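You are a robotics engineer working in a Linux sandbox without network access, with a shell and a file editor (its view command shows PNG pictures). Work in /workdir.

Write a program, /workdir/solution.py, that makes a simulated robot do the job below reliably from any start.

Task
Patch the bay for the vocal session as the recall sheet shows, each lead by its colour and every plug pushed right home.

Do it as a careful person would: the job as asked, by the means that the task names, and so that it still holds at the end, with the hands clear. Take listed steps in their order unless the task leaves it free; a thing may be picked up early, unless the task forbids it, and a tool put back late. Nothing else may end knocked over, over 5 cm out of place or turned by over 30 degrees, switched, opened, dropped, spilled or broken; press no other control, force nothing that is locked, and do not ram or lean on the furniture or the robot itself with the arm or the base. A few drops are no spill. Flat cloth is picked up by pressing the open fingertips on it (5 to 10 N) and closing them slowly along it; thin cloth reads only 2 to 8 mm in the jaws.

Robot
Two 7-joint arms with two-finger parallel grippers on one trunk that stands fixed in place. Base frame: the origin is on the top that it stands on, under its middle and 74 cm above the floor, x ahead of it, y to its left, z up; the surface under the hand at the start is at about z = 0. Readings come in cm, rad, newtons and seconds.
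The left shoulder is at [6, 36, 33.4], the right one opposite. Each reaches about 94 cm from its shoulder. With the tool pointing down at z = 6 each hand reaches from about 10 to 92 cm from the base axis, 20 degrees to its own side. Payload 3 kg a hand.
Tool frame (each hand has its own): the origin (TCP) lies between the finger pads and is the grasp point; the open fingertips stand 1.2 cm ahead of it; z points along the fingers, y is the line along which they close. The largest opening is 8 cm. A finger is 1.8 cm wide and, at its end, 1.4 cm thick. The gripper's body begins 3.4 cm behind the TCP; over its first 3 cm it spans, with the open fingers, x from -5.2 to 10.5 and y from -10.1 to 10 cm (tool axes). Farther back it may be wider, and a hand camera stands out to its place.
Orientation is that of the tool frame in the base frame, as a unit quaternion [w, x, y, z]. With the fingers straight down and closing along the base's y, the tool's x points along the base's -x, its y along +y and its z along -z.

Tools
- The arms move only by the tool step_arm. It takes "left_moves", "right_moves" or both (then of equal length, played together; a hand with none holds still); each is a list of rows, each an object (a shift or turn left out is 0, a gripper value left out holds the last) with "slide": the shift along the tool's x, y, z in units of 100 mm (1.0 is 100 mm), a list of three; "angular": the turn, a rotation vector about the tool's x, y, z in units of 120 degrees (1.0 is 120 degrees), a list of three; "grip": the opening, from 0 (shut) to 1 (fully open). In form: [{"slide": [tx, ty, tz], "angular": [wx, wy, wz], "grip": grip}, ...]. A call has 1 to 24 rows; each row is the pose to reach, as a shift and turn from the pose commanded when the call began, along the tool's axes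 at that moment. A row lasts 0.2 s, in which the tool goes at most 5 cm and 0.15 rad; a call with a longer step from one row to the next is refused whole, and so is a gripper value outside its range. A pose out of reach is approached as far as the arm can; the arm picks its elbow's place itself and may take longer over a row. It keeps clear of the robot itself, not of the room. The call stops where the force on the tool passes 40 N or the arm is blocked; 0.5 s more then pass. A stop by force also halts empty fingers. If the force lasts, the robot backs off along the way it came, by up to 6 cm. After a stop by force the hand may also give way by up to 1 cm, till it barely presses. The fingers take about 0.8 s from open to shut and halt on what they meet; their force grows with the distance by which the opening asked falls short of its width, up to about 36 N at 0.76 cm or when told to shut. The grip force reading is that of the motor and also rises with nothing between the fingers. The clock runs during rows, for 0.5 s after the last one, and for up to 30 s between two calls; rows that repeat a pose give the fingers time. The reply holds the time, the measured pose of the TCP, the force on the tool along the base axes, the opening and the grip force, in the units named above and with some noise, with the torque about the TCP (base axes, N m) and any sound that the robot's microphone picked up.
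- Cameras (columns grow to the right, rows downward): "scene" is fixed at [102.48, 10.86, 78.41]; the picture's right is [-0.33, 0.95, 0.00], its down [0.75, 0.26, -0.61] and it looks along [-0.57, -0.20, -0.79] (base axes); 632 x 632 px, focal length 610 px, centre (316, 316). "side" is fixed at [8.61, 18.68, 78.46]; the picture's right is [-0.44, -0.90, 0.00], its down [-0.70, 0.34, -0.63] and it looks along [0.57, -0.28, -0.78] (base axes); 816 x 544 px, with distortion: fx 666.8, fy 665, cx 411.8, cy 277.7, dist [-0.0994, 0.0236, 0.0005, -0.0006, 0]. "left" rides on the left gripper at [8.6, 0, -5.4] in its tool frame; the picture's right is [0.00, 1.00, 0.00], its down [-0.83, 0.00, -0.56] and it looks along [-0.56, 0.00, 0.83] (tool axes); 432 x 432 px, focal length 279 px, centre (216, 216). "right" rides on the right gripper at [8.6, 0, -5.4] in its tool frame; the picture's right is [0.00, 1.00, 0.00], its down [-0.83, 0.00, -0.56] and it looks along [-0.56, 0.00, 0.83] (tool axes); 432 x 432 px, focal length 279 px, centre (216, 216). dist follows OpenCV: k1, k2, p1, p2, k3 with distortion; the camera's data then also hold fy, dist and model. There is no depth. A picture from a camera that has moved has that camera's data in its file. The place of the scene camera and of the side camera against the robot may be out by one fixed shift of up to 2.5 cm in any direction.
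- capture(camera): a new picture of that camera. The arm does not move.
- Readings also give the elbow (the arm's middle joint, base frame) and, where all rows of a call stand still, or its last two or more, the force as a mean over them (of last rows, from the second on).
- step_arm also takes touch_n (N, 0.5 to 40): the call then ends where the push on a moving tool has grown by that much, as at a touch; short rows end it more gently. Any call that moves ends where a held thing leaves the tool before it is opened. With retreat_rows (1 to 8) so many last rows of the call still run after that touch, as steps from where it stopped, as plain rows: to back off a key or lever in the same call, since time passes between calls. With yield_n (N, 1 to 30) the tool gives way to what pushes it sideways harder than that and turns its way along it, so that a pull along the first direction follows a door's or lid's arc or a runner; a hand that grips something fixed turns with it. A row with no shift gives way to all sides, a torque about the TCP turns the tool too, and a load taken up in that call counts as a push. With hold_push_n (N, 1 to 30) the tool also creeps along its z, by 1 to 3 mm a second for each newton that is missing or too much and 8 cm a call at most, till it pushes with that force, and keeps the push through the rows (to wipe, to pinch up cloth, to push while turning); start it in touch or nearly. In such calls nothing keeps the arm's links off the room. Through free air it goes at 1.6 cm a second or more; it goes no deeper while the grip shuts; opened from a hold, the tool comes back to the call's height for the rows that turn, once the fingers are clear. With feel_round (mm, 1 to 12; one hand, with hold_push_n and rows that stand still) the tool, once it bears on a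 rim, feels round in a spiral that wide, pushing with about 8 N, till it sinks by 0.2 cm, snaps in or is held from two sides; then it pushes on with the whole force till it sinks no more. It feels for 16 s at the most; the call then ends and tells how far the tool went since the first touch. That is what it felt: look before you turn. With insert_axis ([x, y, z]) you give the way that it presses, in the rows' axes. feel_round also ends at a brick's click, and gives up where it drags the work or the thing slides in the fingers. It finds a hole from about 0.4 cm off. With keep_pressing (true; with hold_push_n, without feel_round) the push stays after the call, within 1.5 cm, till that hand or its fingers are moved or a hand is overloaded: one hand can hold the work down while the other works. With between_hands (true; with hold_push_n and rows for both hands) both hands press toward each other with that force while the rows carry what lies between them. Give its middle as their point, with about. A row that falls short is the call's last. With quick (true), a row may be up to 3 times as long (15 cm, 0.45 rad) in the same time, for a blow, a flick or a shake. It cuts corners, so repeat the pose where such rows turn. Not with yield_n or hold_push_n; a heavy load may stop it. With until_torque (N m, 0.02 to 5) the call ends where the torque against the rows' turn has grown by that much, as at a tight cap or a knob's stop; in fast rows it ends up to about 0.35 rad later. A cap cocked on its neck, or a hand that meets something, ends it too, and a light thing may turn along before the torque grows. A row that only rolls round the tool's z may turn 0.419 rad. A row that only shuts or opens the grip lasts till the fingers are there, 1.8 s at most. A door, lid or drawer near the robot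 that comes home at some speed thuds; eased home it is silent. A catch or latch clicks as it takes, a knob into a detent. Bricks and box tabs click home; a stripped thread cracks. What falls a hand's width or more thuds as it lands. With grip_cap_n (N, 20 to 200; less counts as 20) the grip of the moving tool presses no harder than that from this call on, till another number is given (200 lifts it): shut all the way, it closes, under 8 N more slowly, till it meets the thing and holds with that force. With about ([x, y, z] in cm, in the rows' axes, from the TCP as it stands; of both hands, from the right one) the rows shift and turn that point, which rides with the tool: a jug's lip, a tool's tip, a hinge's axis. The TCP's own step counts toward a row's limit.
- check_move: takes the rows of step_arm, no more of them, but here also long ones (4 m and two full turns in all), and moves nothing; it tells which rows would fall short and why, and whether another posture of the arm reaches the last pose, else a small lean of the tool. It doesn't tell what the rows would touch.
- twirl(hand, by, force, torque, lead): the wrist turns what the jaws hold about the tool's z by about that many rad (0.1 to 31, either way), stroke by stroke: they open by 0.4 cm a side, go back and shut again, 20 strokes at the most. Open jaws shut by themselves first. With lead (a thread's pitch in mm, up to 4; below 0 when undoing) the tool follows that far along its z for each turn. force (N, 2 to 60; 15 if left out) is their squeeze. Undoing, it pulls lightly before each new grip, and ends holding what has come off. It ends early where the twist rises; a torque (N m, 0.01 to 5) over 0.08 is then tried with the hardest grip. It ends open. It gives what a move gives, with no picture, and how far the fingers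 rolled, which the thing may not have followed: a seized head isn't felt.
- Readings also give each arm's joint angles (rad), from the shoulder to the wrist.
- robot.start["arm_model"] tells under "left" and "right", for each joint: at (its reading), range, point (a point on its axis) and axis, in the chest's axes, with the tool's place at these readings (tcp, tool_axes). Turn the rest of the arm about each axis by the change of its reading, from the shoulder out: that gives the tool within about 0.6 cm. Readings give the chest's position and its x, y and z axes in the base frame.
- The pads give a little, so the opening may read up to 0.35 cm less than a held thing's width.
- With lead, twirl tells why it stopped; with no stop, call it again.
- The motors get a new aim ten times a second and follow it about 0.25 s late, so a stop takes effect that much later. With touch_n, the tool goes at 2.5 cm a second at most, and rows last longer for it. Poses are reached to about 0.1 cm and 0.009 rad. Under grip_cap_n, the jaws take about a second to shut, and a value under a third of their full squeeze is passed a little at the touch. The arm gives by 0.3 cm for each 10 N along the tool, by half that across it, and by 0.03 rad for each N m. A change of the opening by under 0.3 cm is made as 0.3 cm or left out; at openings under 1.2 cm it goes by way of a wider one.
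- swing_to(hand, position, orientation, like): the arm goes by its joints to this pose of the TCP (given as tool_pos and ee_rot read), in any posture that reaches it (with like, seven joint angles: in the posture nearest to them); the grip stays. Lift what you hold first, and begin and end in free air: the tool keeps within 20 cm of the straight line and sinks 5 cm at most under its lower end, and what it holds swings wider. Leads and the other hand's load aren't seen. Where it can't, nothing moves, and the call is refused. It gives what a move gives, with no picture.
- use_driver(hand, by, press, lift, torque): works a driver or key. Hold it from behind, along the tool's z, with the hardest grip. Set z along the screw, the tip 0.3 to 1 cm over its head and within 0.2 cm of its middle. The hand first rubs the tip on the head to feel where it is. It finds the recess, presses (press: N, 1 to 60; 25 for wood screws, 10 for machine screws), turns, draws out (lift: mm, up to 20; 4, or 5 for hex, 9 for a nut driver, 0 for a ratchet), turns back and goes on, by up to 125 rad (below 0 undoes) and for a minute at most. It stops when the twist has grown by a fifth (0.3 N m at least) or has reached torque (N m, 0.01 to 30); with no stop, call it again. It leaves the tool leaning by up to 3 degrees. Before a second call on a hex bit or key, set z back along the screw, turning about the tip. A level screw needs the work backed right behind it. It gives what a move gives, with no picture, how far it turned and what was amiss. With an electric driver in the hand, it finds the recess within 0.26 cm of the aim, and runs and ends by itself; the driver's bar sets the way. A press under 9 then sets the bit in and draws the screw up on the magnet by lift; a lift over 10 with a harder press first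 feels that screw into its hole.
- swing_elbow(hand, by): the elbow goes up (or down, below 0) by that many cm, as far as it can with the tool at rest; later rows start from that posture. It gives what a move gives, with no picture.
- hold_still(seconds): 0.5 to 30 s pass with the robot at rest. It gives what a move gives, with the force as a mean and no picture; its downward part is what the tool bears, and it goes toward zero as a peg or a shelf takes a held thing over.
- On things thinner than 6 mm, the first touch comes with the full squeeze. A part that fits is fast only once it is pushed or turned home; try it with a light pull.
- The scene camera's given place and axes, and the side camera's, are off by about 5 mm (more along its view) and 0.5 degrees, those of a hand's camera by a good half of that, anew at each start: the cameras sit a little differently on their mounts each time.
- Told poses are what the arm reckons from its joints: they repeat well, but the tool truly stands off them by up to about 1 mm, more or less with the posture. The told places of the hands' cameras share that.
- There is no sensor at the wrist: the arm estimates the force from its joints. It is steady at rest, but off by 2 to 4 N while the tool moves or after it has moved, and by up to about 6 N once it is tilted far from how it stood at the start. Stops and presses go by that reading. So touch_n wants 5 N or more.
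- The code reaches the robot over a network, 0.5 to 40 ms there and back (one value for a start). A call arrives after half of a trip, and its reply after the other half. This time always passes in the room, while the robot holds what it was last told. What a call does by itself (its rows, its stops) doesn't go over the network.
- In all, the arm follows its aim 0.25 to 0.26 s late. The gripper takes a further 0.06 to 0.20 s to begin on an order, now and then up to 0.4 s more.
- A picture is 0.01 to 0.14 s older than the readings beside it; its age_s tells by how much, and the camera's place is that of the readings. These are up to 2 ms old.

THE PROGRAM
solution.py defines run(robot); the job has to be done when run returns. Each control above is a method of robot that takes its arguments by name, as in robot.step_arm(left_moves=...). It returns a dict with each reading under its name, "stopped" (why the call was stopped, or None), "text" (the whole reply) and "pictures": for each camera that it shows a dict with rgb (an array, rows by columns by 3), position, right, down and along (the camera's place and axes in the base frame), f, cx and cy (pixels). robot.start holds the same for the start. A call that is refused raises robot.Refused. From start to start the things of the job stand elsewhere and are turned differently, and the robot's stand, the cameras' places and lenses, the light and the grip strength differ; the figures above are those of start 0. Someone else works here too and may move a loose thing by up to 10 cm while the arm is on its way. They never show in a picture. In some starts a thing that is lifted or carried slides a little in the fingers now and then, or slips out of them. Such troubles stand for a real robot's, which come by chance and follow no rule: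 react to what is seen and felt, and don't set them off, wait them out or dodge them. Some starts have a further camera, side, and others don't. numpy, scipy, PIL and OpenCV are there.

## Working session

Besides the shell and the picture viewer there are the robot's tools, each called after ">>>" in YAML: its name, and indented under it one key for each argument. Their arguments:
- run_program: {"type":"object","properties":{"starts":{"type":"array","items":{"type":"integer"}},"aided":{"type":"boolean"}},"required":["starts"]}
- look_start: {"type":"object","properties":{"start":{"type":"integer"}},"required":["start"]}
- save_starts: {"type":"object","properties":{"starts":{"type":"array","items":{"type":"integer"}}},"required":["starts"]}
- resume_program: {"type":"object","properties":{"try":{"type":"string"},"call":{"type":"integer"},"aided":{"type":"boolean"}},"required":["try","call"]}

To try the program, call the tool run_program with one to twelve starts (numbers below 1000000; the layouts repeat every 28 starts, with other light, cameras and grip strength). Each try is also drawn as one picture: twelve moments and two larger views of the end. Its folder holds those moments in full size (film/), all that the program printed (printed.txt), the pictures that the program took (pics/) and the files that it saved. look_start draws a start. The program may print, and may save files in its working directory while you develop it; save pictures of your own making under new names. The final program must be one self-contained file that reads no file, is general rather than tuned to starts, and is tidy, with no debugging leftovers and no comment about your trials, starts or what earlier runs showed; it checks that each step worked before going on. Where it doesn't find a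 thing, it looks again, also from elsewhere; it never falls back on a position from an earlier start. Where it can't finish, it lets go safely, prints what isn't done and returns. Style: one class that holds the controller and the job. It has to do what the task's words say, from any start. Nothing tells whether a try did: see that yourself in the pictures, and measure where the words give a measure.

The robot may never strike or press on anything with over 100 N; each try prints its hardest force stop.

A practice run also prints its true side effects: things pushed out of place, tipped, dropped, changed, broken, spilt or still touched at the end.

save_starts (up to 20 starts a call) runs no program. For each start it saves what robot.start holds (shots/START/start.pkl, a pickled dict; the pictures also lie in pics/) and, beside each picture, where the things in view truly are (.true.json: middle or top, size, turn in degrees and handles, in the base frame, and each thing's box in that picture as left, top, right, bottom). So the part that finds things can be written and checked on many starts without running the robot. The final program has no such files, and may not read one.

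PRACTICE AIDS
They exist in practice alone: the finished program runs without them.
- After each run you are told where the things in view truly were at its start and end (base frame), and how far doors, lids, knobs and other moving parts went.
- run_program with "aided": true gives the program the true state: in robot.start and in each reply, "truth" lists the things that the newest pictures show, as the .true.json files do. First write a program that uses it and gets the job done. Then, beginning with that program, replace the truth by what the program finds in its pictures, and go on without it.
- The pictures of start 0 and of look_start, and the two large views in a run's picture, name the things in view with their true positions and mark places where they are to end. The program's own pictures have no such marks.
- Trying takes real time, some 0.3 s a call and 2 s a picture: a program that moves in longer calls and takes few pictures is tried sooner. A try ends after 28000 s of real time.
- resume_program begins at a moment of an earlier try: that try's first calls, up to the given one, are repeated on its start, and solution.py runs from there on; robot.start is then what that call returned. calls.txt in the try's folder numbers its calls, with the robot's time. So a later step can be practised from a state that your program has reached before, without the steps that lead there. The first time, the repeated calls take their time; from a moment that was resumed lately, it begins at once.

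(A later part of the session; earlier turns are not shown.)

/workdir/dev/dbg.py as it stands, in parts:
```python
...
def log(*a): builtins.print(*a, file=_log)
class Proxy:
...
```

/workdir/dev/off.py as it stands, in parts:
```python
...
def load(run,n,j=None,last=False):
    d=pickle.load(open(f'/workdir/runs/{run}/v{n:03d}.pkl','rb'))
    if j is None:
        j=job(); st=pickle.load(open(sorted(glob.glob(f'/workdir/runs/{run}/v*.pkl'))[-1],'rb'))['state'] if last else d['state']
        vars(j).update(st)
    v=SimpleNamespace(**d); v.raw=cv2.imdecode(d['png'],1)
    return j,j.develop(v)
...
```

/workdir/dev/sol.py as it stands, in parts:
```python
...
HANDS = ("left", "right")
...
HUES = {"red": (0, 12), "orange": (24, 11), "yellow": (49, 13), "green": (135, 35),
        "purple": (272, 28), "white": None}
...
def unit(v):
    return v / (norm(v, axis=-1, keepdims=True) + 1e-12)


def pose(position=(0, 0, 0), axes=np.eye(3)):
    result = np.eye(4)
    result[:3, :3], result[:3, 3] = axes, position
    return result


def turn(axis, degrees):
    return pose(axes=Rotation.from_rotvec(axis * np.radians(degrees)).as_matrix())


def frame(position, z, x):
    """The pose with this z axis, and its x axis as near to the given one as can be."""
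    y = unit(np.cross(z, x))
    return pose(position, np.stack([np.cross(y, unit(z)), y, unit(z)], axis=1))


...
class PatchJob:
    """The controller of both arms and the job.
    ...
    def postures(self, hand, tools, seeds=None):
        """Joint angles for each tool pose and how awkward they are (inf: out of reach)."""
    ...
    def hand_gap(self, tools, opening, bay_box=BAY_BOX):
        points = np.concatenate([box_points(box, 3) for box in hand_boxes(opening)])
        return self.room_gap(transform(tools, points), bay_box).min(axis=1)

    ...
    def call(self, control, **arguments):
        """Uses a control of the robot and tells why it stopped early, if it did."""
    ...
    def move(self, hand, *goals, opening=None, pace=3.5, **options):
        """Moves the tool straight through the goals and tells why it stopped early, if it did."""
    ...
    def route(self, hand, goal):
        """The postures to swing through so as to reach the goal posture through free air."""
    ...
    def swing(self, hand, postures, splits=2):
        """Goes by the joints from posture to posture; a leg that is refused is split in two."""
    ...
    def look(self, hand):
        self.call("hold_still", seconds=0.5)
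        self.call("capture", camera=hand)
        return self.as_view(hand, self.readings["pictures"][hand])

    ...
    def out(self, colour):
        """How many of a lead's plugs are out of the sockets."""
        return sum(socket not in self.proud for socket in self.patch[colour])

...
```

```bash
cd /workdir/dev; R=/workdir/runs/019_start26; grep -n "#2[2-5][0-9] " $R/log.txt | cut -c1-150 | sed -n 1,45p; cat m.py; ls $R/pics | sed -n 40,52p; ls $R
```

```text
476: * #220 st l (59.66,-18.15,7.18) F2 w1.28 sank (0.00,-0.07,-1.19) heard=snap | t402 [0.2, 1.1, 0.7, 1.6, 0.5, 0.2, -1.6]
477:   #221 st l (59.67,-18.15,7.22) F3 w1.97   | t403 [0.2, 1.1, 0.7, 1.6, 0.5, 0.2, -1.6]
478:   #222 st l (59.59,-11.16,19.19) F3 w1.97   | t406 [-0.1, 0.7, 0.9, 1.9, 0.6, 0.3, -1.6]
479:> advance purple #222 v40
480:   #223 sw l (55.44,-5.12,11.08) F4 w1.97   | t409 [0.2, 0.6, 0.4, 2.0, 1.4, 0.7, -0.4]
481:   #224 st l (55.44,-5.13,11.08) F4 w7.95   | t410 [0.2, 0.6, 0.4, 2.0, 1.4, 0.7, -0.4]
483:   #227 sw l (58.18,-4.17,9.70) F5 w7.95   | t414 [0.1, 0.7, 0.4, 1.9, 1.6, 0.8, 1.3]
505:   #230 st l (58.17,-4.16,9.69) F5 w2.61   | t420 [0.1, 0.7, 0.4, 1.9, 1.6, 0.8, 1.3]
506:   #231 sw l (58.78,-8.23,11.68) F1 w2.61   | t425 [0.6, 0.6, -0.0, 1.9, -1.1, 0.2, -0.0]
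507:   #232 st l (60.89,-12.31,7.88) F1 w2.61   | t426 [0.7, 0.8, 0.0, 1.7, -1.0, 0.3, -0.0]
510:   #235 st l (60.89,-12.32,7.85) F1 w2.03   | t428 [0.7, 0.8, 0.0, 1.7, -1.0, 0.2, -0.0]
511:   #236 st l (61.94,-14.31,5.94) F2 w2.03   | t431 [0.7, 0.9, 0.0, 1.6, -1.0, 0.3, -0.1]
512:   #237 st l (61.94,-14.31,5.93) F2 w1.28   | t432 [0.7, 0.9, 0.0, 1.6, -1.0, 0.3, -0.1]
513:   #238 st l (61.99,-14.33,23.53) F1 w1.28   | t434 [0.5, 0.6, 0.2, 1.7, -0.8, 0.5, -0.4]
515:   #239 sw l (56.27,-16.09,23.51) F2 w1.28   | t436 [0.5, 0.5, 0.3, 1.9, -0.2, 0.2, -0.5]
516:   #240 sw l (50.51,-18.03,23.46) F3 w1.28   | t437 [0.5, 0.5, 0.4, 2.1, 0.0, -0.1, -0.3]
519:   #243 st l (52.97,-22.36,11.74) F3 w1.28   | t441 [0.6, 0.8, 0.3, 1.8, 0.0, -0.2, -0.3]
523:   #246 st l (52.98,-22.36,10.67) F2 w1.28   | t443 [0.6, 0.8, 0.3, 1.8, 0.0, -0.3, -0.3]
524: * #247 st l (53.01,-22.35,8.43) F2 w1.25 sank (0.02,0.01,-0.72) | t447 [0.6, 0.9, 0.3, 1.8, -0.0, -0.3, -0.3]
525:   #248 st l (53.04,-22.36,8.44) F2 w1.25   | t448 [0.6, 0.9, 0.3, 1.8, -0.0, -0.3, -0.3]
526: * #249 st l (53.00,-22.33,8.02) F7 w1.25 sank (-0.05,0.04,-0.41) | t455 [0.7, 0.9, 0.3, 1.8, -0.0, -0.3, -0.3]
527:   #250 st l (53.01,-22.33,8.01) F3 w1.97   | t457 [0.7, 0.9, 0.3, 1.8, -0.0, -0.3, -0.3]
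528:   #251 st l (53.10,-22.58,8.31) F2 w1.97   | t459 [0.8, 0.8, 0.1, 1.7, 0.0, 0.1, -0.2]
529:   #252 st l (53.12,-22.54,8.30) F2 w1.28   | t460 [0.8, 0.8, 0.1, 1.7, 0.0, 0.1, -0.3]
530: * #253 st l (53.14,-22.49,7.42) F2 w1.28 sank (-0.01,0.06,-0.87) heard=snap | t471 [0.8, 0.8, 0.1, 1.7, 0.0, 0.1, -0.2]
531:   #254 st l (53.19,-22.51,7.44) F2 w2.00   | t472 [0.8, 0.8, 0.1, 1.7, 0.0, 0.1, -0.2]
532: * #255 st l (50.69,-18.20,27.40) F3 w1.97  heard=pop, pop | t476 [0.7, 0.3, 0.2, 2.0, 0.1, 0.3, -0.2]
533: * #256 sw l (60.68,3.99,28.01) F3 w2.00  heard=thud, thud, thud | t478 [0.2, 0.3, 0.2, 1.9, 0.6, 1.0, -0.3]
534:   #257 sw l (56.81,-6.90,11.72) F5 w2.00   | t480 [0.1, 0.8, 0.4, 1.8, 1.5, 1.1, -0.3]
535:   #258 st l (56.78,-6.88,11.70) F7 w7.95   | t481 [0.1, 0.8, 0.4, 1.8, 1.5, 1.1, -0.3]
from off import *
ims=[]
for a in sys.argv[3:]:
    if 'start' in a: run=a; continue
    lo,hi=(a.split('-')+[a])[:2]
    for n in range(int(lo),int(hi)+1):
        v=load(run,n)[1]; ims.append(show(v,gain=min(2,130/np.median(v.raw))))
mont(ims,'/workdir/tmp/m.png',int(sys.argv[1]),int(sys.argv[2]))
075_right.png
079_right.json
079_right.png
095_right.json
095_right.png
099_right.json
099_right.png
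1002_right.json
1002_right.png
1005_right.json
1005_right.png
1008_right.json
1008_right.png
calls.txt
film
film.png
log.txt
pics
printed.txt
s033.pkl
s039.pkl
s072.pkl
s1015.pkl
s1025.pkl
s103.pkl
s1071.pkl
s1098.pkl
s1108.pkl
s1156.pkl
s1183.pkl
s1193.pkl
s1239.pkl
s135.pkl
s167.pkl
s176.pkl
s191.pkl
s222.pkl
s263.pkl
s272.pkl
s320.pkl
s331.pkl
s340.pkl
s388.pkl
s399.pkl
s416.pkl
s462.pkl
s473.pkl
s490.pkl
s539.pkl
s550.pkl
s580.pkl
s616.pkl
s649.pkl
s682.pkl
s714.pkl
s760.pkl
s771.pkl
s819.pkl
s846.pkl
s856.pkl
s903.pkl
s930.pkl
s940.pkl
s988.pkl
solution.py
v000.pkl
v001.pkl
v002.pkl
v003.pkl
v004.pkl
v005.pkl
v006.pkl
v007.pkl
v008.pkl
v009.pkl
v010.pkl
v011.pkl
v012.pkl
v013.pkl
v014.pkl
v015.pkl
v016.pkl
v017.pkl
v018.pkl
v019.pkl
v020.pkl
v021.pkl
v022.pkl
v023.pkl
v024.pkl
v025.pkl
v026.pkl
v027.pkl
v028.pkl
v029.pkl
v030.pkl
v031.pkl
v032.pkl
v033.pkl
v034.pkl
v035.pkl
v036.pkl
v037.pkl
v038.pkl
v039.pkl
v040.pkl
v041.pkl
v042.pkl
v043.pkl
v044.pkl
v045.pkl
v046.pkl
v047.pkl
v048.pkl
v049.pkl
v050.pkl
v051.pkl
v052.pkl
v053.pkl
v054.pkl
v055.pkl
v056.pkl
v057.pkl
v058.pkl
v059.pkl
v060.pkl
v061.pkl
v062.pkl
v063.pkl
v064.pkl
v065.pkl
v066.pkl
v067.pkl
v068.pkl
v069.pkl
v070.pkl
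v071.pkl
v072.pkl
v073.pkl
v074.pkl
v075.pkl
v076.pkl
v077.pkl
v078.pkl
v079.pkl
v080.pkl
v081.pkl
v082.pkl
v083.pkl
v084.pkl
v085.pkl
v086.pkl
v087.pkl
v088.pkl
v089.pkl
v090.pkl
v091.pkl
v092.pkl
v093.pkl
v094.pkl
v095.pkl
v096.pkl
v097.pkl
v098.pkl
v099.pkl
v100.pkl
v101.pkl
v102.pkl
v103.pkl
v104.pkl
v105.pkl
v106.pkl
v107.pkl
v108.pkl
v109.pkl
v110.pkl
v111.pkl
v112.pkl
v113.pkl
v114.pkl
v115.pkl
v116.pkl
v117.pkl
v118.pkl
v119.pkl
v120.pkl
v121.pkl
v122.pkl
v123.pkl
v124.pkl
v125.pkl
v126.pkl
v127.pkl
v128.pkl
v129.pkl
v130.pkl
v131.pkl
v132.pkl
v133.pkl
v134.pkl
v135.pkl
v136.pkl
v137.pkl
v138.pkl
v139.pkl
v140.pkl
v141.pkl
v142.pkl
v143.pkl
v144.pkl
v145.pkl
v146.pkl
v147.pkl
v148.pkl
v149.pkl
v150.pkl
v151.pkl
v152.pkl
v153.pkl
v154.pkl
v155.pkl
v156.pkl
v157.pkl
v158.pkl
v159.pkl
v160.pkl
v161.pkl
v162.pkl
v163.pkl
v164.pkl
v165.pkl
v166.pkl
v167.pkl
v168.pkl
v169.pkl
v170.pkl
v171.pkl
v172.pkl
v173.pkl
v174.pkl
v175.pkl
v176.pkl
v177.pkl
v178.pkl
v179.pkl
v180.pkl
v181.pkl
v182.pkl
v183.pkl
v184.pkl
v185.pkl
v186.pkl
v187.pkl
v188.pkl
v189.pkl
v190.pkl
v191.pkl
v192.pkl
v193.pkl
v194.pkl
v195.pkl
v196.pkl
v197.pkl
v198.pkl
v199.pkl
v200.pkl
v201.pkl
v202.pkl
v203.pkl
v204.pkl
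v205.pkl
v206.pkl
v207.pkl
v208.pkl
v209.pkl
v210.pkl
v211.pkl
v212.pkl
v213.pkl
v214.pkl
v215.pkl
v216.pkl
v217.pkl
v218.pkl
v219.pkl
v220.pkl
v221.pkl
v222.pkl
v223.pkl
v224.pkl
v225.pkl
v226.pkl
v227.pkl
v228.pkl
v229.pkl
v230.pkl
v231.pkl
v232.pkl
v233.pkl
v234.pkl
v235.pkl
v236.pkl
v237.pkl
v238.pkl
v239.pkl
v240.pkl
v241.pkl
v242.pkl
v243.pkl
v244.pkl
v245.pkl
v246.pkl
v247.pkl
v248.pkl
v249.pkl
v250.pkl
v251.pkl
v252.pkl
v253.pkl
v254.pkl
v255.pkl
v256.pkl
v257.pkl
v258.pkl
v259.pkl
v260.pkl
v261.pkl
v262.pkl
v263.pkl
v264.pkl
v265.pkl
v266.pkl
v267.pkl
v268.pkl
v269.pkl
v270.pkl
v271.pkl
v272.pkl
v273.pkl
v274.pkl
v275.pkl
v276.pkl
v277.pkl
v278.pkl
v279.pkl
v280.pkl
v281.pkl
v282.pkl
v283.pkl
v284.pkl
v285.pkl
v286.pkl
v287.pkl
v288.pkl
v289.pkl
v290.pkl
v291.pkl
v292.pkl
v293.pkl
v294.pkl
v295.pkl
v296.pkl
v297.pkl
v298.pkl
v299.pkl
v300.pkl
v301.pkl
```

```bash
cd /workdir/dev; python3 m.py 3 432 019_start26 38-39 41-44
```

```text
(no output)
```

View /workdir/tmp/m.png

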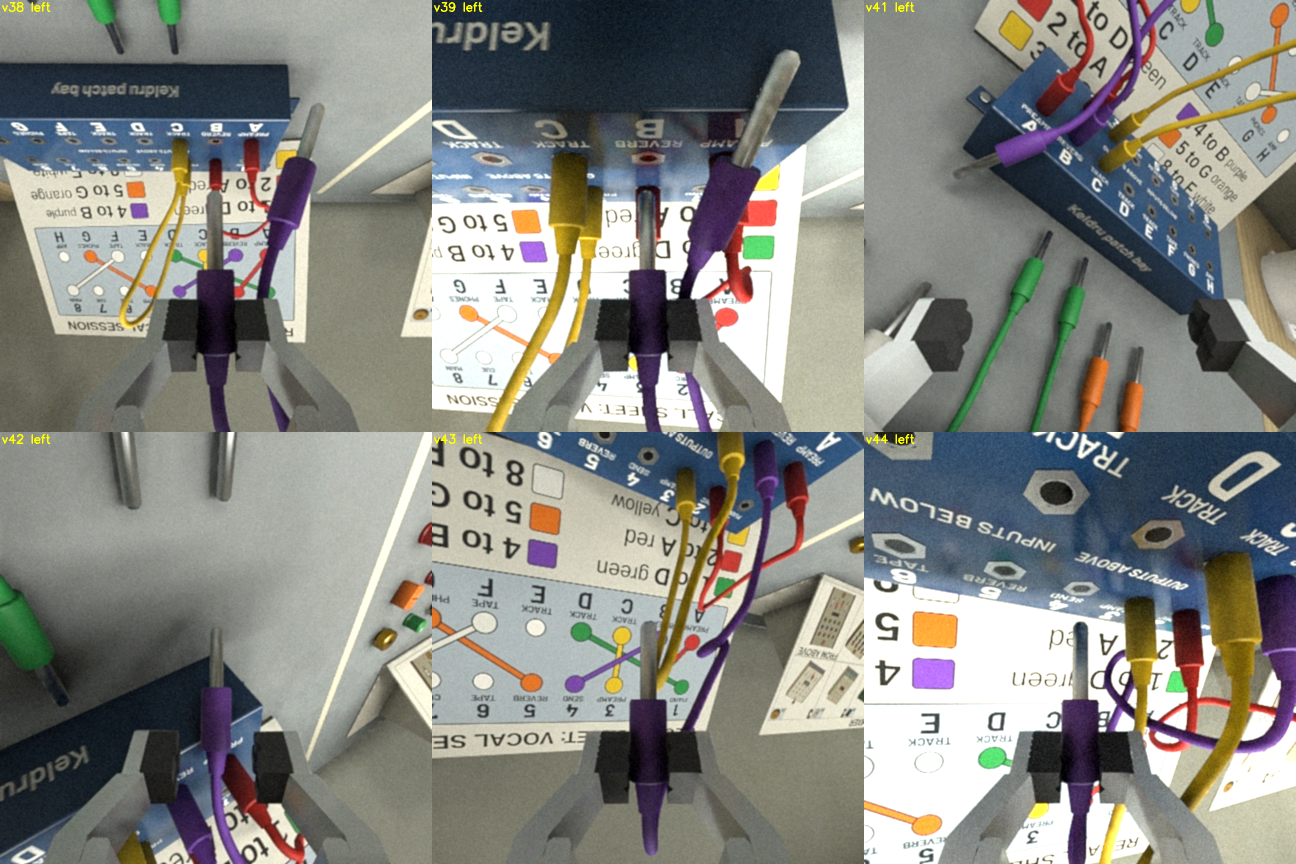

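```bash
cd /workdir/dev; cat build.sh; grep -n "RESUME\|def run\|pickle" dbg.py | head -20; sed -n '/^def run/,$p' dbg.py; sed -n 250,257p /workdir/runs/019_start26/calls.txt | cut -c1-150
```

```text
cd /workdir/dev; cat src/*.py > sol.py
if [ "$1" = final ]; then cp sol.py ../solution.py; else cat sol.py dbg.py $@ > ../solution.py; fi
python3 -m py_compile ../solution.py
4:import pickle, time, traceback, builtins
49:            pickle.dump(state(self), open('s%03d.pkl' % self.robot.n, 'wb'))
69:    pickle.dump(d, open('v%03d.pkl' % v.n, 'wb')); log('   view v%d' % v.n, name)
85:def run(robot):
def run(robot):
    t = time.time(); j = PatchJob(Proxy(robot))
    try: j.work()
    except Exception: log(traceback.format_exc())
    log('END', fmt(j.proud), '%.0fs' % (time.time() - t))
250 457.2 s step_arm
251 459.3 s step_arm
252 460.2 s step_arm
253 470.9 s step_arm
254 471.8 s step_arm
255 475.5 s step_arm
256 477.6 s swing_to
257 479.5 s swing_to
```

```bash
cd /workdir/dev; cat src/00_head.py | sed -n 1,75p; sed -n '/^class/,$p' src/00_head.py; sed -n '/^def hand_boxes/,/^$/p' src/00_head.py
```

```text
"""Patches a jack bay as its recall sheet shows.

Lengths are in cm. A pose is a 4x4 matrix. A plug is a 2x3 array: its shoulder (where
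the metal shaft meets the barrel) and its axis (from the tip toward the cable).
A socket is (row, column); a heading is in degrees from the bay's front.
"""
import itertools
from collections import Counter
from types import SimpleNamespace

import cv2
import numpy as np
from numpy.linalg import inv, norm
from scipy.optimize import least_squares
from scipy.spatial.transform import Rotation

HANDS = ("left", "right")
X, Y, Z = np.eye(3)

# The leads: hue (degrees) and its tolerance for each colour, and the plug's profile.
HUES = {"red": (0, 12), "orange": (24, 11), "yellow": (49, 13), "green": (135, 35),
        "purple": (272, 28), "white": None}
SHAFT, BARREL, RELIEF = 3.0, 2.8, 1.0
SHAFT_R, BARREL_R = 0.315, 0.69
NUT = 0.15  # height of a plug's shoulder over the bay when it is home
HOME = 0.3  # a plug that is seen to stand out of its socket by more is not home
STEPS = 12  # the most steps spent on one lead
DOUBTFUL, LIKELY, SURE = 0.46, 0.57, 0.67  # how well a plug fits the pictures
OPEN = 2.0  # the fingers' opening round a plug
STEEP = 28  # the least slant of the hand to a plug; only a socket holds the plug against it

# Balls along a plug and its cable: place, radius and how much it matters not to touch them.
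PLUG_BALLS = np.array([[-2.6, -1.7, -0.8, 0.5, 1.4, 2.3, 3.4, 4.5, 6, 8, 11, 14],
                       [SHAFT_R] * 3 + [BARREL_R] * 3 + [0.42] + [0.25] * 5,
                       [4, 4, 4, 8, 8, 8, 12, 4, 2, 1, 0.6, 0.3]])

# The bay: its frame lies amid the sockets' mouths, with y toward the lettered row.
REAR, FRONT = 0, 1
SOCKETS = np.array([[[(3.5 - column) * 3.1, (row - 0.5) * 4.2, 0] for column in range(8)]
                    for row in (REAR, FRONT)])
BAY_HEIGHT = 5.0
BAY_BOX = np.array([[-13.4, -5.5, -10], [13.4, 5.5, 0]])
CABLE_BOX = np.array([[-16, -8, -10], [17, 8, 17]])  # where the patched cables arch

# The sheet: its frame lies mid lower edge, with x to the reader's right and y up the page.
DOTS = np.array([[[(column - 3.5) * 4.457, height, 0] for column in range(8)]
                 for height in (21.25, 15.2)])
SHEET_SLOPE = 60
SHEET_BOX = np.array([[-22, 0, -15], [22, 31.5, 0.8]])

# What the arms keep out of: the mast between them and all beyond the work area.
ROOM_BOXES = np.array([[[-10, -5, 0], [9, 6, 120]], [[-99, -99, 0], [150, -62, 150]],
                       [[100, -99, 0], [150, 15, 35]]])
PARK_PLACE = np.array([32, 44, 45])  # of the left hand; the right one parks opposite
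PARK_BOX = np.array([[-25, 28, 36], [39, 60, 90]])

# The hand as boxes in the tool frame; the finger is the one on +y, shut.
FINGER_BOXES = np.array([[[-0.9, 0, -0.8], [0.9, 1.4, 1.2]], [[-1, 0.3, -1.7], [1, 2.0, -0.8]],
                         [[-1, 0.8, -3.4], [1, 2.6, -1.7]]])
BODY_BOXES = np.array([[[-2.2, -10.1, -7], [2.2, 10.1, -3.4]], [[-3, -10.1, -11], [3, 10.1, -7]],
                       [[-5.2, -1.8, -8.3], [-2, 1.8, -4.7]], [[7.4, -1.6, -6.3], [10.2, 1.6, -4.9]],
                       [[7.4, -1.6, -8.8], [11.3, 1.6, -6.3]], [[2, -1, -10], [8, 1, -7.5]],
                       [[-4.6, -4.6, -22], [4.6, 4.6, -11]]])


def unit(v):
    return v / (norm(v, axis=-1, keepdims=True) + 1e-12)


def pose(position=(0, 0, 0), axes=np.eye(3)):
    result = np.eye(4)
    result[:3, :3], result[:3, 3] = axes, position
    return result


class PatchJob:
    """The controller of both arms and the job.

    A step that goes wrong raises RuntimeError; a move for which there is no way raises
    LookupError, with nothing moved.
    """

    def __init__(self, robot):
        self.robot = robot
        self.readings = dict(robot.start)
        self.random = np.random.default_rng(0)
        self.arms = {hand: self.arm_model(hand) for hand in HANDS}
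        self.aim = {hand: self.tool(hand) for hand in HANDS}
        self.grey = {name: np.full(3, 128.0) for name in robot.start["pictures"]}
        self.correction = {name: np.eye(4) for name in robot.start["pictures"]}
        self.mount = {hand: inv(self.tool(hand)) @ camera_pose(robot.start["pictures"][hand]) for hand in HANDS}
        self.parked = set()
        self.bay = None
        self.bay_for = {}  # the bay's pose as each arm reckons it
        self.sheet = None
        self.patch = {}  # colour: (rear socket, front socket)
        self.proud = {}  # socket: how far its plug stands out of it; 0 once it has snapped home
        self.jammed = set()  # sockets whose plug has to come out again
        self.detours = Counter()  # how often a lead has been moved to be easier to take
        self.sounds = ""  # what has been heard in this step
        self.setbacks = dict.fromkeys(HUES, 0)  # steps in a row that went wrong
        self.loose = {colour: [] for colour in HUES}  # plugs last seen out of the sockets

def hand_boxes(opening):
    finger = FINGER_BOXES + opening / 2 * Y
    return np.concatenate([finger, np.sort(finger * [1, -1, 1], axis=1), BODY_BOXES])
```

```bash
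cd /workdir/dev; sed -n 1,66p dbg.py | cut -c1-220; ls *.py | tr '\n' ' '; sed -n '/def look_at/,/^    def /p' src/20_look.py;  sed -n '/def view/,/^    def /p' src/20_look.py
```

```text
# ======================= development harness
import pickle, time, traceback, builtins
np.set_printoptions(precision=2, suppress=True, linewidth=200)
_log = open("log.txt", "w", buffering=1)
def log(*a): builtins.print(*a, file=_log)
class Proxy:
    def __init__(s, r): s.r = r; s.start = r.start; s.Refused = r.Refused; s.n = 0; s.truth = None
    def __getattr__(s, name):
        def f(**kw):
            try: o = getattr(s.r, name)(**kw)
            except s.Refused as e:
                log('   REFUSED', name, e); raise
            s.n += 1; s.truth = o.get('truth')
            h = kw.get('hand') or ('left' if 'left_moves' in kw else 'right' if 'right_moves' in kw else None)
            if h:
                st = (o['stopped'] or '').split(';')[0].split('): ')[-1].replace('it sank and bears again, or is held from two sides', 'sank').replace('the force on the tool passed its limit', 'FORCE').split('(')[0][:70]
                extra = ' '.join(fmt(v) if 'went' in k else f'{k}={v}' for k, v in o.items() if 'sound' in k or 'heard' in k or 'went' in k)
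                loud = st or extra or norm(o[h + '_contact_force']) > 9
                log((' * ' if loud else '   ') + '#%d' % s.n, name[:2], h[0], fmt(o[h + '_tool_pos']), 'F%.0f' % norm(o[h + '_contact_force']), 'w%.2f' % o[h + '_gripper_width'],
                    st, extra, '| t%.0f' % o['time_s'], np.round(o[h + '_joint angles'], 1).tolist())
            return o
        return f
def fmt(v):
    if isinstance(v, np.ndarray): return str(np.round(v[:3, 2:].T if v.shape == (4, 4) else v, 2).tolist()).replace(' ', '') if v.size <= 16 else 'arr'
    if isinstance(v, SimpleNamespace):
        if hasattr(v, 'raw'): return 'v%d' % v.n
        if hasattr(v, 'hold'): return 'G(%s s%.0f c%.0f/%.0f at%s side%s)' % (v.hand[0], np.degrees(np.arccos(v.hold[2, 2])), v.cost, v.crowding, fmt(v.plug[0].round(1)), fmt(v.side.round(1)))
        return 'S(h%.0f c%.0f%s)' % (v.heading, getattr(v, 'cost', 0), ' staged' * bool(v.staged))
    if isinstance(v, (list, tuple)): return '(' + ','.join(fmt(x) for x in v) + ')'
    if isinstance(v, dict): return '{' + ' '.join(f'{fmt(k)}:{fmt(x)}' for k, x in v.items()) + '}'
    if isinstance(v, (float, np.floating)): return '%.2f' % v
    return str(v)
def state(j): return {k: getattr(j, k) for k in ('arms', 'grey', 'correction', 'mount', 'bay', 'bay_for', 'sheet', 'patch', 'proud', 'loose', 'parked', 'aim')}
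def true_plugs(j, colour):
    return ' '.join('%.1f,%.1f,%.1f/%d' % (*t['centre'], t.get('tilt')) for t in j.robot.truth or [] if t['name'] == f'{colour} jack plug')
def held_str(h): return 'p%.0f(%.2f,%.2f,%.2f)' % (np.degrees(np.arctan2(-h[1][0], -h[1][2])), *h[0])
def trace(name, before=False):
    if not hasattr(PatchJob, name): return
    static = isinstance(PatchJob.__dict__[name], staticmethod); g = getattr(PatchJob, name)
    def f(self, *a, **k):
        c = next((x for x in a if isinstance(x, str) and x in HUES), None)
        if name == 'advance': self.colour = c
        if name == 'held_plug': c = self.colour
        if name == 'reach': log('< reach', fmt(a[1]), getattr(a[1], 'socket', ''))
        if before:
            log('>', name, c or '', '#%d' % self.robot.n, 'v%d' % (self.nv + 1))
            pickle.dump(state(self), open('s%03d.pkl' % self.robot.n, 'wb'))
        try: r = g(*a, **k) if static else g(self, *a, **k)
        except Exception as e:
            if not hasattr(e, 'told'): log('! ', name, 'failed:', str(e)[:110] if type(e) in (RuntimeError, LookupError) else traceback.format_exc())
            e.told = 1; raise
        T = 'TRUE ' + true_plugs(self, c) if c and self.robot.truth else ''
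        if name == 'held_plug': log('< held v%d' % self.nv, held_str(a[1]), '->', held_str(r), T)
        elif name == 'confirm': log(('< ' if abs(r - a[2]).max() > 0.25 else '   ') + 'confirm v%d' % self.nv, 'moved', fmt(r - a[2]))
        elif name == 'inspect': log('< inspect v%d' % self.nv, ' '.join('%s:%.2f' % ('12345678ABCDEFGH'[8 * s[0] + s[1]], p) for s, p in sorted(self.proud.items())), 'TRUE off:', ' '.join('%s%.1f' % (t['name'][0], t['cen
        elif name in ('search', 'seating', 'choose_seat', 'choose_grasp'): log('  ', name, fmt(a), '->', fmt(r))
        elif name == 'choose_relay': log('< choose_relay', fmt(r), r and fmt(r.spot))
        elif name == 'carry': log('< carry', fmt(r[1]))
        elif r is not None and name != 'reach': log('<', name, fmt(r), T if name == 'find' else '')
        return r
    setattr(PatchJob, name, f)
_as_view = PatchJob.as_view
def as_view(self, name, picture):
    v = _as_view(self, name, picture); v.n = self.nv = getattr(self, 'nv', -1) + 1
a1.py b2.py base.py dbg.py e1.py e10.py e11.py e12.py e2.py e3.py e4.py e5.py e6.py e7.py e8.py e9.py ed.py h1.py hg.py kin.py lf.py lg.py m.py mont.py off.py p1.py p2.py p3.py q1.py q2.py q3.py q4.py q5.py q6.py sol.py t1.py t2.py t3.py t4.py u.py v.py w1.py w2.py     def look_at(self, target, heading, elevation, distance, hands=HANDS, rolls=range(0, 360, 30)):
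        """A picture of the target from about this side; roll 0 has the fingers below the camera."""
        cameras, costs = [], []
        for aside, higher, farther, roll in itertools.product((0, -20, 20), (0, 15), (0, 6), rolls):
            away = self.direction(heading + aside, elevation + higher)
            camera = frame(target + (distance + farther) * away, -away, self.direction(heading + aside + 90))
            cameras.append(camera @ turn(Z, roll))
            costs.append(abs(aside) / 8 + higher / 5 + farther / 2)
        options = []
        for hand in hands:
            tools = np.array(cameras) @ inv(self.mount[hand])
            clear = self.hand_gap(tools, 8, CABLE_BOX if self.proud else BAY_BOX) > 2.5
            if clear.any():
                angles, cost = self.postures(hand, tools[clear])
                cost += np.array(costs)[clear] + 0.6 * norm(angles - self.joints(hand), axis=1)
                options.append((cost.min() + 3 * (hand in self.parked), hand, angles[cost.argmin()]))
        cost, hand, angles = min(options, key=lambda option: option[0], default=(np.inf, None, None))
        if not np.isfinite(cost):
            raise LookupError("no hand can look from there")
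        self.travel(hand, angles)
        if self.opening(hand) < 7:
            self.set_fingers(hand, 8)
        return self.look(hand)

    def views_of(self, target, sides, count, **options):
    def views_of(self, target, sides, count, **options):
        """Pictures from the first so many of these sides that a hand can look from."""
        views = []
        for side in sides:
            if len(views) < count:
                try:
                    views.append(self.look_at(target, *side, **options))
                except LookupError:
                    continue
        return views

    # ---------------------------------------------------------------- the bay

    def spot_bay(self, views):
```

```bash
cd /workdir/dev; cat > e13.py <<'EOF'

def run(robot):
    j = PatchJob(Proxy(robot)); j.nv=-1
    st = pickle.load(open('/workdir/runs/019_start26/s222.pkl','rb')); st.pop('aim'); j.__dict__.update(st)
    try:
        tgt=np.array([53,-20,14.]); best=None
        for pos in ([28,-22,24],[30,-18,26],[28,-26,28],[30,-14,22]):
          for roll in range(0,360,30):
            away=unit(np.array(pos)-tgt)
            cam=frame(np.array(pos,float),-away,np.cross(-away,Z)*1)@turn(Z,roll)
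            tool=cam@inv(j.mount['right'])
            if j.hand_gap(tool[None],8)[0]<3: continue
            a,c=j.postures('right',tool[None])
            if best is None or c[0]<best[0]: best=(c[0],a[0],pos,roll)
        log(best)
        j.swing('right',j.route('right',best[1]))
        j.look('right')
        hand='left'; away = unit(j.aim[hand][:3, 0] * [1, 1, 0]); t0=j.aim[hand]
        for back,up in [(1,2),(2,4),(3,6.5),(4,9),(5,11),(5,13),(5,15),(5,17),(5,20)]:
            j.move(hand,pose(back*away+up*Z)@t0,pace=1.5)
            log(j.readings['left_contact_force'])
            j.look('right')
    except Exception: log(traceback.format_exc())
EOF
sh build.sh e13.py
```

```text
(no output)
```

>>> resume_program:
  try: "019_start26"
  call: 254
  aided: true

```text
start 26: the program crashed; ended at 481 s after 0 calls; force stops 0; side effects: pb yellow lead is still touched; picture: runs/020_start26/film.png
truly, at the start (base frame, cm): green jack lead middle [54.9, -0.6, 0.4]; green jack plug middle [56.9, -10.4, 0.7], turned 180.0 degrees; green jack plug middle [52.9, -10.4, 0.7], turned -180.0 degrees; red jack lead middle [35.6, 1.7, 0.4]; red jack plug middle [40.9, -6.8, 0.7], turned -160.0 degrees; red jack plug middle [37.1, -8.1, 0.7], turned -160.0 degrees; yellow jack lead middle [74.0, 0.0, 0.4]; yellow jack plug middle [78.1, -9.1, 0.7], turned -167.0 degrees; yellow jack plug middle [74.2, -10.0, 0.7], turned -167.0 degrees; purple jack lead middle [33.3, -7.1, 0.4]; purple jack plug middle [33.3, -17.2, 0.7], turned 150.0 degrees; purple jack plug middle [29.8, -15.2, 0.7], turned 150.0 degrees; orange jack lead middle [48.0, 3.3, 0.4]; orange jack plug middle [49.3, -6.6, 0.7], turned 176.0 degrees; orange jack plug middle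 [45.3, -6.3, 0.7], turned 176.0 degrees; white jack lead middle [65.6, 6.6, 0.4]
truly, at the end (base frame, cm): green jack lead middle [55.0, -0.6, 0.4]; green jack plug middle [56.9, -10.4, 0.7], turned 178.0 degrees; green jack plug middle [52.9, -10.4, 0.7], turned -180.0 degrees; red jack lead middle [63.3, -25.3, 10.7]; red jack plug middle [59.8, -23.1, 5.4], turned -35.0 degrees; red jack plug middle [62.9, -18.9, 5.4], turned 3.0 degrees; yellow jack lead middle [55.7, -22.0, 14.9]; yellow jack plug middle [56.7, -18.9, 5.4], turned -62.0 degrees; yellow jack plug middle [56.6, -23.1, 5.4], turned -78.0 degrees; purple jack lead middle [57.7, -23.9, 9.0]; purple jack plug middle [53.6, -23.1, 5.4], turned 42.0 degrees; purple jack plug middle [59.7, -18.9, 5.4], turned 0.0 degrees; orange jack lead middle [48.0, 3.3, 0.4]; orange jack plug middle [49.3, -6.6, 0.7], turned 176.0 degrees; orange jack plug middle [45.3, -6.3, 0.7], turned 176.0 degrees; white jack lead middle [65.6, 6.6, 0.4]
Traceback (most recent call last):
  File "solution.py", line 1518, in run
    j = PatchJob(Proxy(robot)); j.nv=-1
  File "solution.py", line 249, in __init__
    self.mount = {hand: inv(self.tool(hand)) @ camera_pose(robot.start["pictures"][hand]) for hand in HANDS}
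                                                           ~~~~~~~~~~~~~~~~~~~~~~~^^^^^^
KeyError: 'left'
```

```bash
cd /workdir/dev; cat >> dbg.py <<'EOF'
def resumed(robot, path):
    j = PatchJob.__new__(PatchJob); j.robot = Proxy(robot); j.nv = -1
    j.__dict__.update(pickle.load(open('/workdir/runs/' + path, 'rb')))
    j.readings = dict(robot.start); j.random = np.random.default_rng(0); j.aim = {h: j.tool(h) for h in HANDS}
    j.jammed = set(); j.detours = Counter(); j.sounds = ''; j.setbacks = dict.fromkeys(HUES, 0)
    return j
EOF
python3 - <<'EOF'
s=open('e13.py').read()
s=s.replace("""    j = PatchJob(Proxy(robot)); j.nv=-1
    st = pickle.load(open('/workdir/runs/019_start26/s222.pkl','rb')); st.pop('aim'); j.__dict__.update(st)
""","    j = resumed(robot,'019_start26/s222.pkl')\n")
open('e13.py','w').write(s)
EOF
sh build.sh e13.py
```

```text
(no output)
```

>>> resume_program:
  try: "019_start26"
  call: 254
  aided: true

```text
start 26: the program ran to its end; ended at 483 s after 4 calls; force stops 0; side effects: pb yellow lead is still touched; picture: runs/021_start26/film.png
truly, at the start (base frame, cm): green jack lead middle [54.9, -0.6, 0.4]; green jack plug middle [56.9, -10.4, 0.7], turned 180.0 degrees; green jack plug middle [52.9, -10.4, 0.7], turned -180.0 degrees; red jack lead middle [35.6, 1.7, 0.4]; red jack plug middle [40.9, -6.8, 0.7], turned -160.0 degrees; red jack plug middle [37.1, -8.1, 0.7], turned -160.0 degrees; yellow jack lead middle [74.0, 0.0, 0.4]; yellow jack plug middle [78.1, -9.1, 0.7], turned -167.0 degrees; yellow jack plug middle [74.2, -10.0, 0.7], turned -167.0 degrees; purple jack lead middle [33.3, -7.1, 0.4]; purple jack plug middle [33.3, -17.2, 0.7], turned 150.0 degrees; purple jack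 plug middle [29.8, -15.2, 0.7], turned 150.0 degrees; orange jack lead middle [48.0, 3.3, 0.4]; orange jack plug middle [49.3, -6.6, 0.7], turned 176.0 degrees; orange jack plug middle [45.3, -6.3, 0.7], turned 176.0 degrees; white jack lead middle [65.6, 6.6, 0.4]
truly, at the end (base frame, cm): green jack lead middle [55.0, -0.6, 0.4]; green jack plug middle [56.9, -10.4, 0.7], turned 178.0 degrees; green jack plug middle [52.9, -10.4, 0.7], turned -180.0 degrees; red jack lead middle [63.3, -25.3, 10.7]; red jack plug middle [59.8, -23.1, 5.4], turned -35.0 degrees; red jack plug middle [62.9, -18.9, 5.4], turned 3.0 degrees; yellow jack lead middle [55.7, -22.0, 14.9]; yellow jack plug middle [56.7, -18.9, 5.4], turned -62.0 degrees; yellow jack plug middle [56.6, -23.1, 5.4], turned -78.0 degrees; purple jack lead middle [57.7, -23.9, 9.0]; purple jack plug middle [53.6, -23.1, 5.4], turned 42.0 degrees; purple jack plug middle [59.7, -18.9, 5.4], turned 0.0 degrees; orange jack lead middle [48.0, 3.3, 0.4]; orange jack plug middle [49.3, -6.6, 0.7], turned 176.0 degrees; orange jack plug middle [45.3, -6.3, 0.7], turned 176.0 degrees; white jack lead middle [65.6, 6.6, 0.4]
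```

```bash
cd /workdir/dev; tail -12 ../runs/021_start26/log.txt | cut -c1-200; sed -n '/def look(/,/^    def /p' src/20_look.py
```

```text
    self.swing(hand, [(self.joints(hand) + angles) / 2, angles], splits - 1)
    ~~~~~~~~~~^^^^^^^^^^^^^^^^^^^^^^^^^^^^^^^^^^^^^^^^^^^^^^^^^^^^^^^^^^^^^^
  File "solution.py", line 442, in swing
    self.swing(hand, [(self.joints(hand) + angles) / 2, angles], splits - 1)
    ~~~~~~~~~~^^^^^^^^^^^^^^^^^^^^^^^^^^^^^^^^^^^^^^^^^^^^^^^^^^^^^^^^^^^^^^
  File "solution.py", line 437, in swing
    stopped = self.call("swing_to", hand=hand, position=tool[:3, 3].tolist(),
                        orientation=[w, x, y, z], like=angles.tolist())
  File "solution.py", line 355, in call
    raise LookupError(f"{control} was refused: {refusal}") from None
LookupError: swing_to was refused: it found no way there; nothing moved

    def look(self, hand):
        self.call("hold_still", seconds=0.5)
        self.call("capture", camera=hand)
        return self.as_view(hand, self.readings["pictures"][hand])

    def direction(self, heading, elevation=0):
```

```bash
cd /workdir/dev; cat > e13.py <<'EOF'

def run(robot):
    j = resumed(robot,'019_start26/s222.pkl')
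    def snap(k):
        ims=[]
        for name in sorted(j.grey):
            if name=='right': continue
            j.call('capture',camera=name); p=j.readings['pictures'][name]; im=np.array(p['rgb'])
            if name!='left':
                d=np.array([55,-21,14.])-p['position']; u=int(p['cx']+p['f']*(d@p['right'])/(d@p['along'])); v=int(p['cy']+p['f']*(d@p['down'])/(d@p['along']))
                im=im[max(v-75,0):v+75,max(u-75,0):u+75]
            ims.append(cv2.resize(im,(300,300),interpolation=cv2.INTER_CUBIC))
        return np.vstack(ims)
    try:
        hand='left'; away = unit(j.aim[hand][:3, 0] * [1, 1, 0]); t0=j.aim[hand]; out=[snap(0)]
        for back,up in [(1,2),(2,4),(3,6.5),(4,9),(5,11),(5,13),(5,15),(5,17),(5,20)]:
            j.move(hand,pose(back*away+up*Z)@t0,pace=1.5)
            log(j.readings['left_contact_force'])
            if up in (4,9,13,20): out.append(snap(0))
        cv2.imwrite('x.png',np.hstack(out)[...,::-1])
    except Exception: log(traceback.format_exc())
EOF
sh build.sh e13.py
```

```text
(no output)
```

>>> resume_program:
  try: "019_start26"
  call: 254

```text
start 26: the program ran to its end; ended at 489 s after 24 calls; force stops 0; side effects: none; picture: runs/022_start26/film.png
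truly, at the start (base frame, cm): green jack lead middle [54.9, -0.6, 0.4]; green jack plug middle [56.9, -10.4, 0.7], turned 180.0 degrees; green jack plug middle [52.9, -10.4, 0.7], turned -180.0 degrees; red jack lead middle [35.6, 1.7, 0.4]; red jack plug middle [40.9, -6.8, 0.7], turned -160.0 degrees; red jack plug middle [37.1, -8.1, 0.7], turned -160.0 degrees; yellow jack lead middle [74.0, 0.0, 0.4]; yellow jack plug middle [78.1, -9.1, 0.7], turned -167.0 degrees; yellow jack plug middle [74.2, -10.0, 0.7], turned -167.0 degrees; purple jack lead middle [33.3, -7.1, 0.4]; purple jack plug middle [33.3, -17.2, 0.7], turned 150.0 degrees; purple jack plug middle [29.8, -15.2, 0.7], turned 150.0 degrees; orange jack lead middle [48.0, 3.3, 0.4]; orange jack plug middle [49.3, -6.6, 0.7], turned 176.0 degrees; orange jack plug middle [45.3, -6.3, 0.7], turned 176.0 degrees; white jack lead middle [65.6, 6.6, 0.4]
truly, at the end (base frame, cm): green jack lead middle [55.0, -0.6, 0.4]; green jack plug middle [56.9, -10.4, 0.7], turned 178.0 degrees; green jack plug middle [52.9, -10.4, 0.7], turned -180.0 degrees; red jack lead middle [63.3, -25.3, 10.7]; red jack plug middle [59.8, -23.1, 5.4], turned -35.0 degrees; red jack plug middle [62.9, -18.9, 5.4], turned 3.0 degrees; yellow jack lead middle [55.2, -21.6, 16.3]; yellow jack plug middle [56.7, -18.9, 7.5], turned -71.0 degrees; yellow jack plug middle [56.6, -23.1, 6.0], turned -83.0 degrees; purple jack lead middle [57.7, -23.9, 9.0]; purple jack plug middle [53.6, -23.1, 5.4], turned 42.0 degrees; purple jack plug middle [59.7, -18.9, 5.4], turned 0.0 degrees; orange jack lead middle [48.0, 3.3, 0.4]; orange jack plug middle [49.3, -6.6, 0.7], turned 176.0 degrees; orange jack plug middle [45.3,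 -6.3, 0.7], turned 176.0 degrees; white jack lead middle [65.6, 6.6, 0.4]
```

```bash
cd /workdir/dev; cut -d'|' -f1 ../runs/022_start26/log.txt | cut -c1-200
```

```text
   #4 st l (52.57,-21.66,9.16) F2 w2.03   
[-1.1, -0.9, -0.9]
   #5 st l (52.03,-20.81,11.03) F5 w2.03   
[0.1, -1.1, -4.8]
 * #9 st l (51.43,-19.94,12.33) F26 w2.03   
[5.3, -4.4, -24.6]
 * #10 st l (50.92,-19.26,16.31) F2 w2.03  heard=pop 
[-0.6, -1.4, -1.0]
   #14 st l (50.33,-18.40,18.15) F2 w2.03   
[-1.0, -0.8, -1.3]
   #15 st l (50.31,-18.39,20.27) F2 w2.03   
[-1.4, -0.6, -1.0]
   #19 st l (50.31,-18.40,22.20) F2 w2.03   
[-1.5, 1.0, -1.1]
   #20 st l (50.33,-18.41,24.16) F1 w2.03   
[-0.7, -0.4, -0.6]
   #21 st l (50.36,-18.37,27.20) F1 w2.03   
[-0.4, 0.2, -0.6]
```

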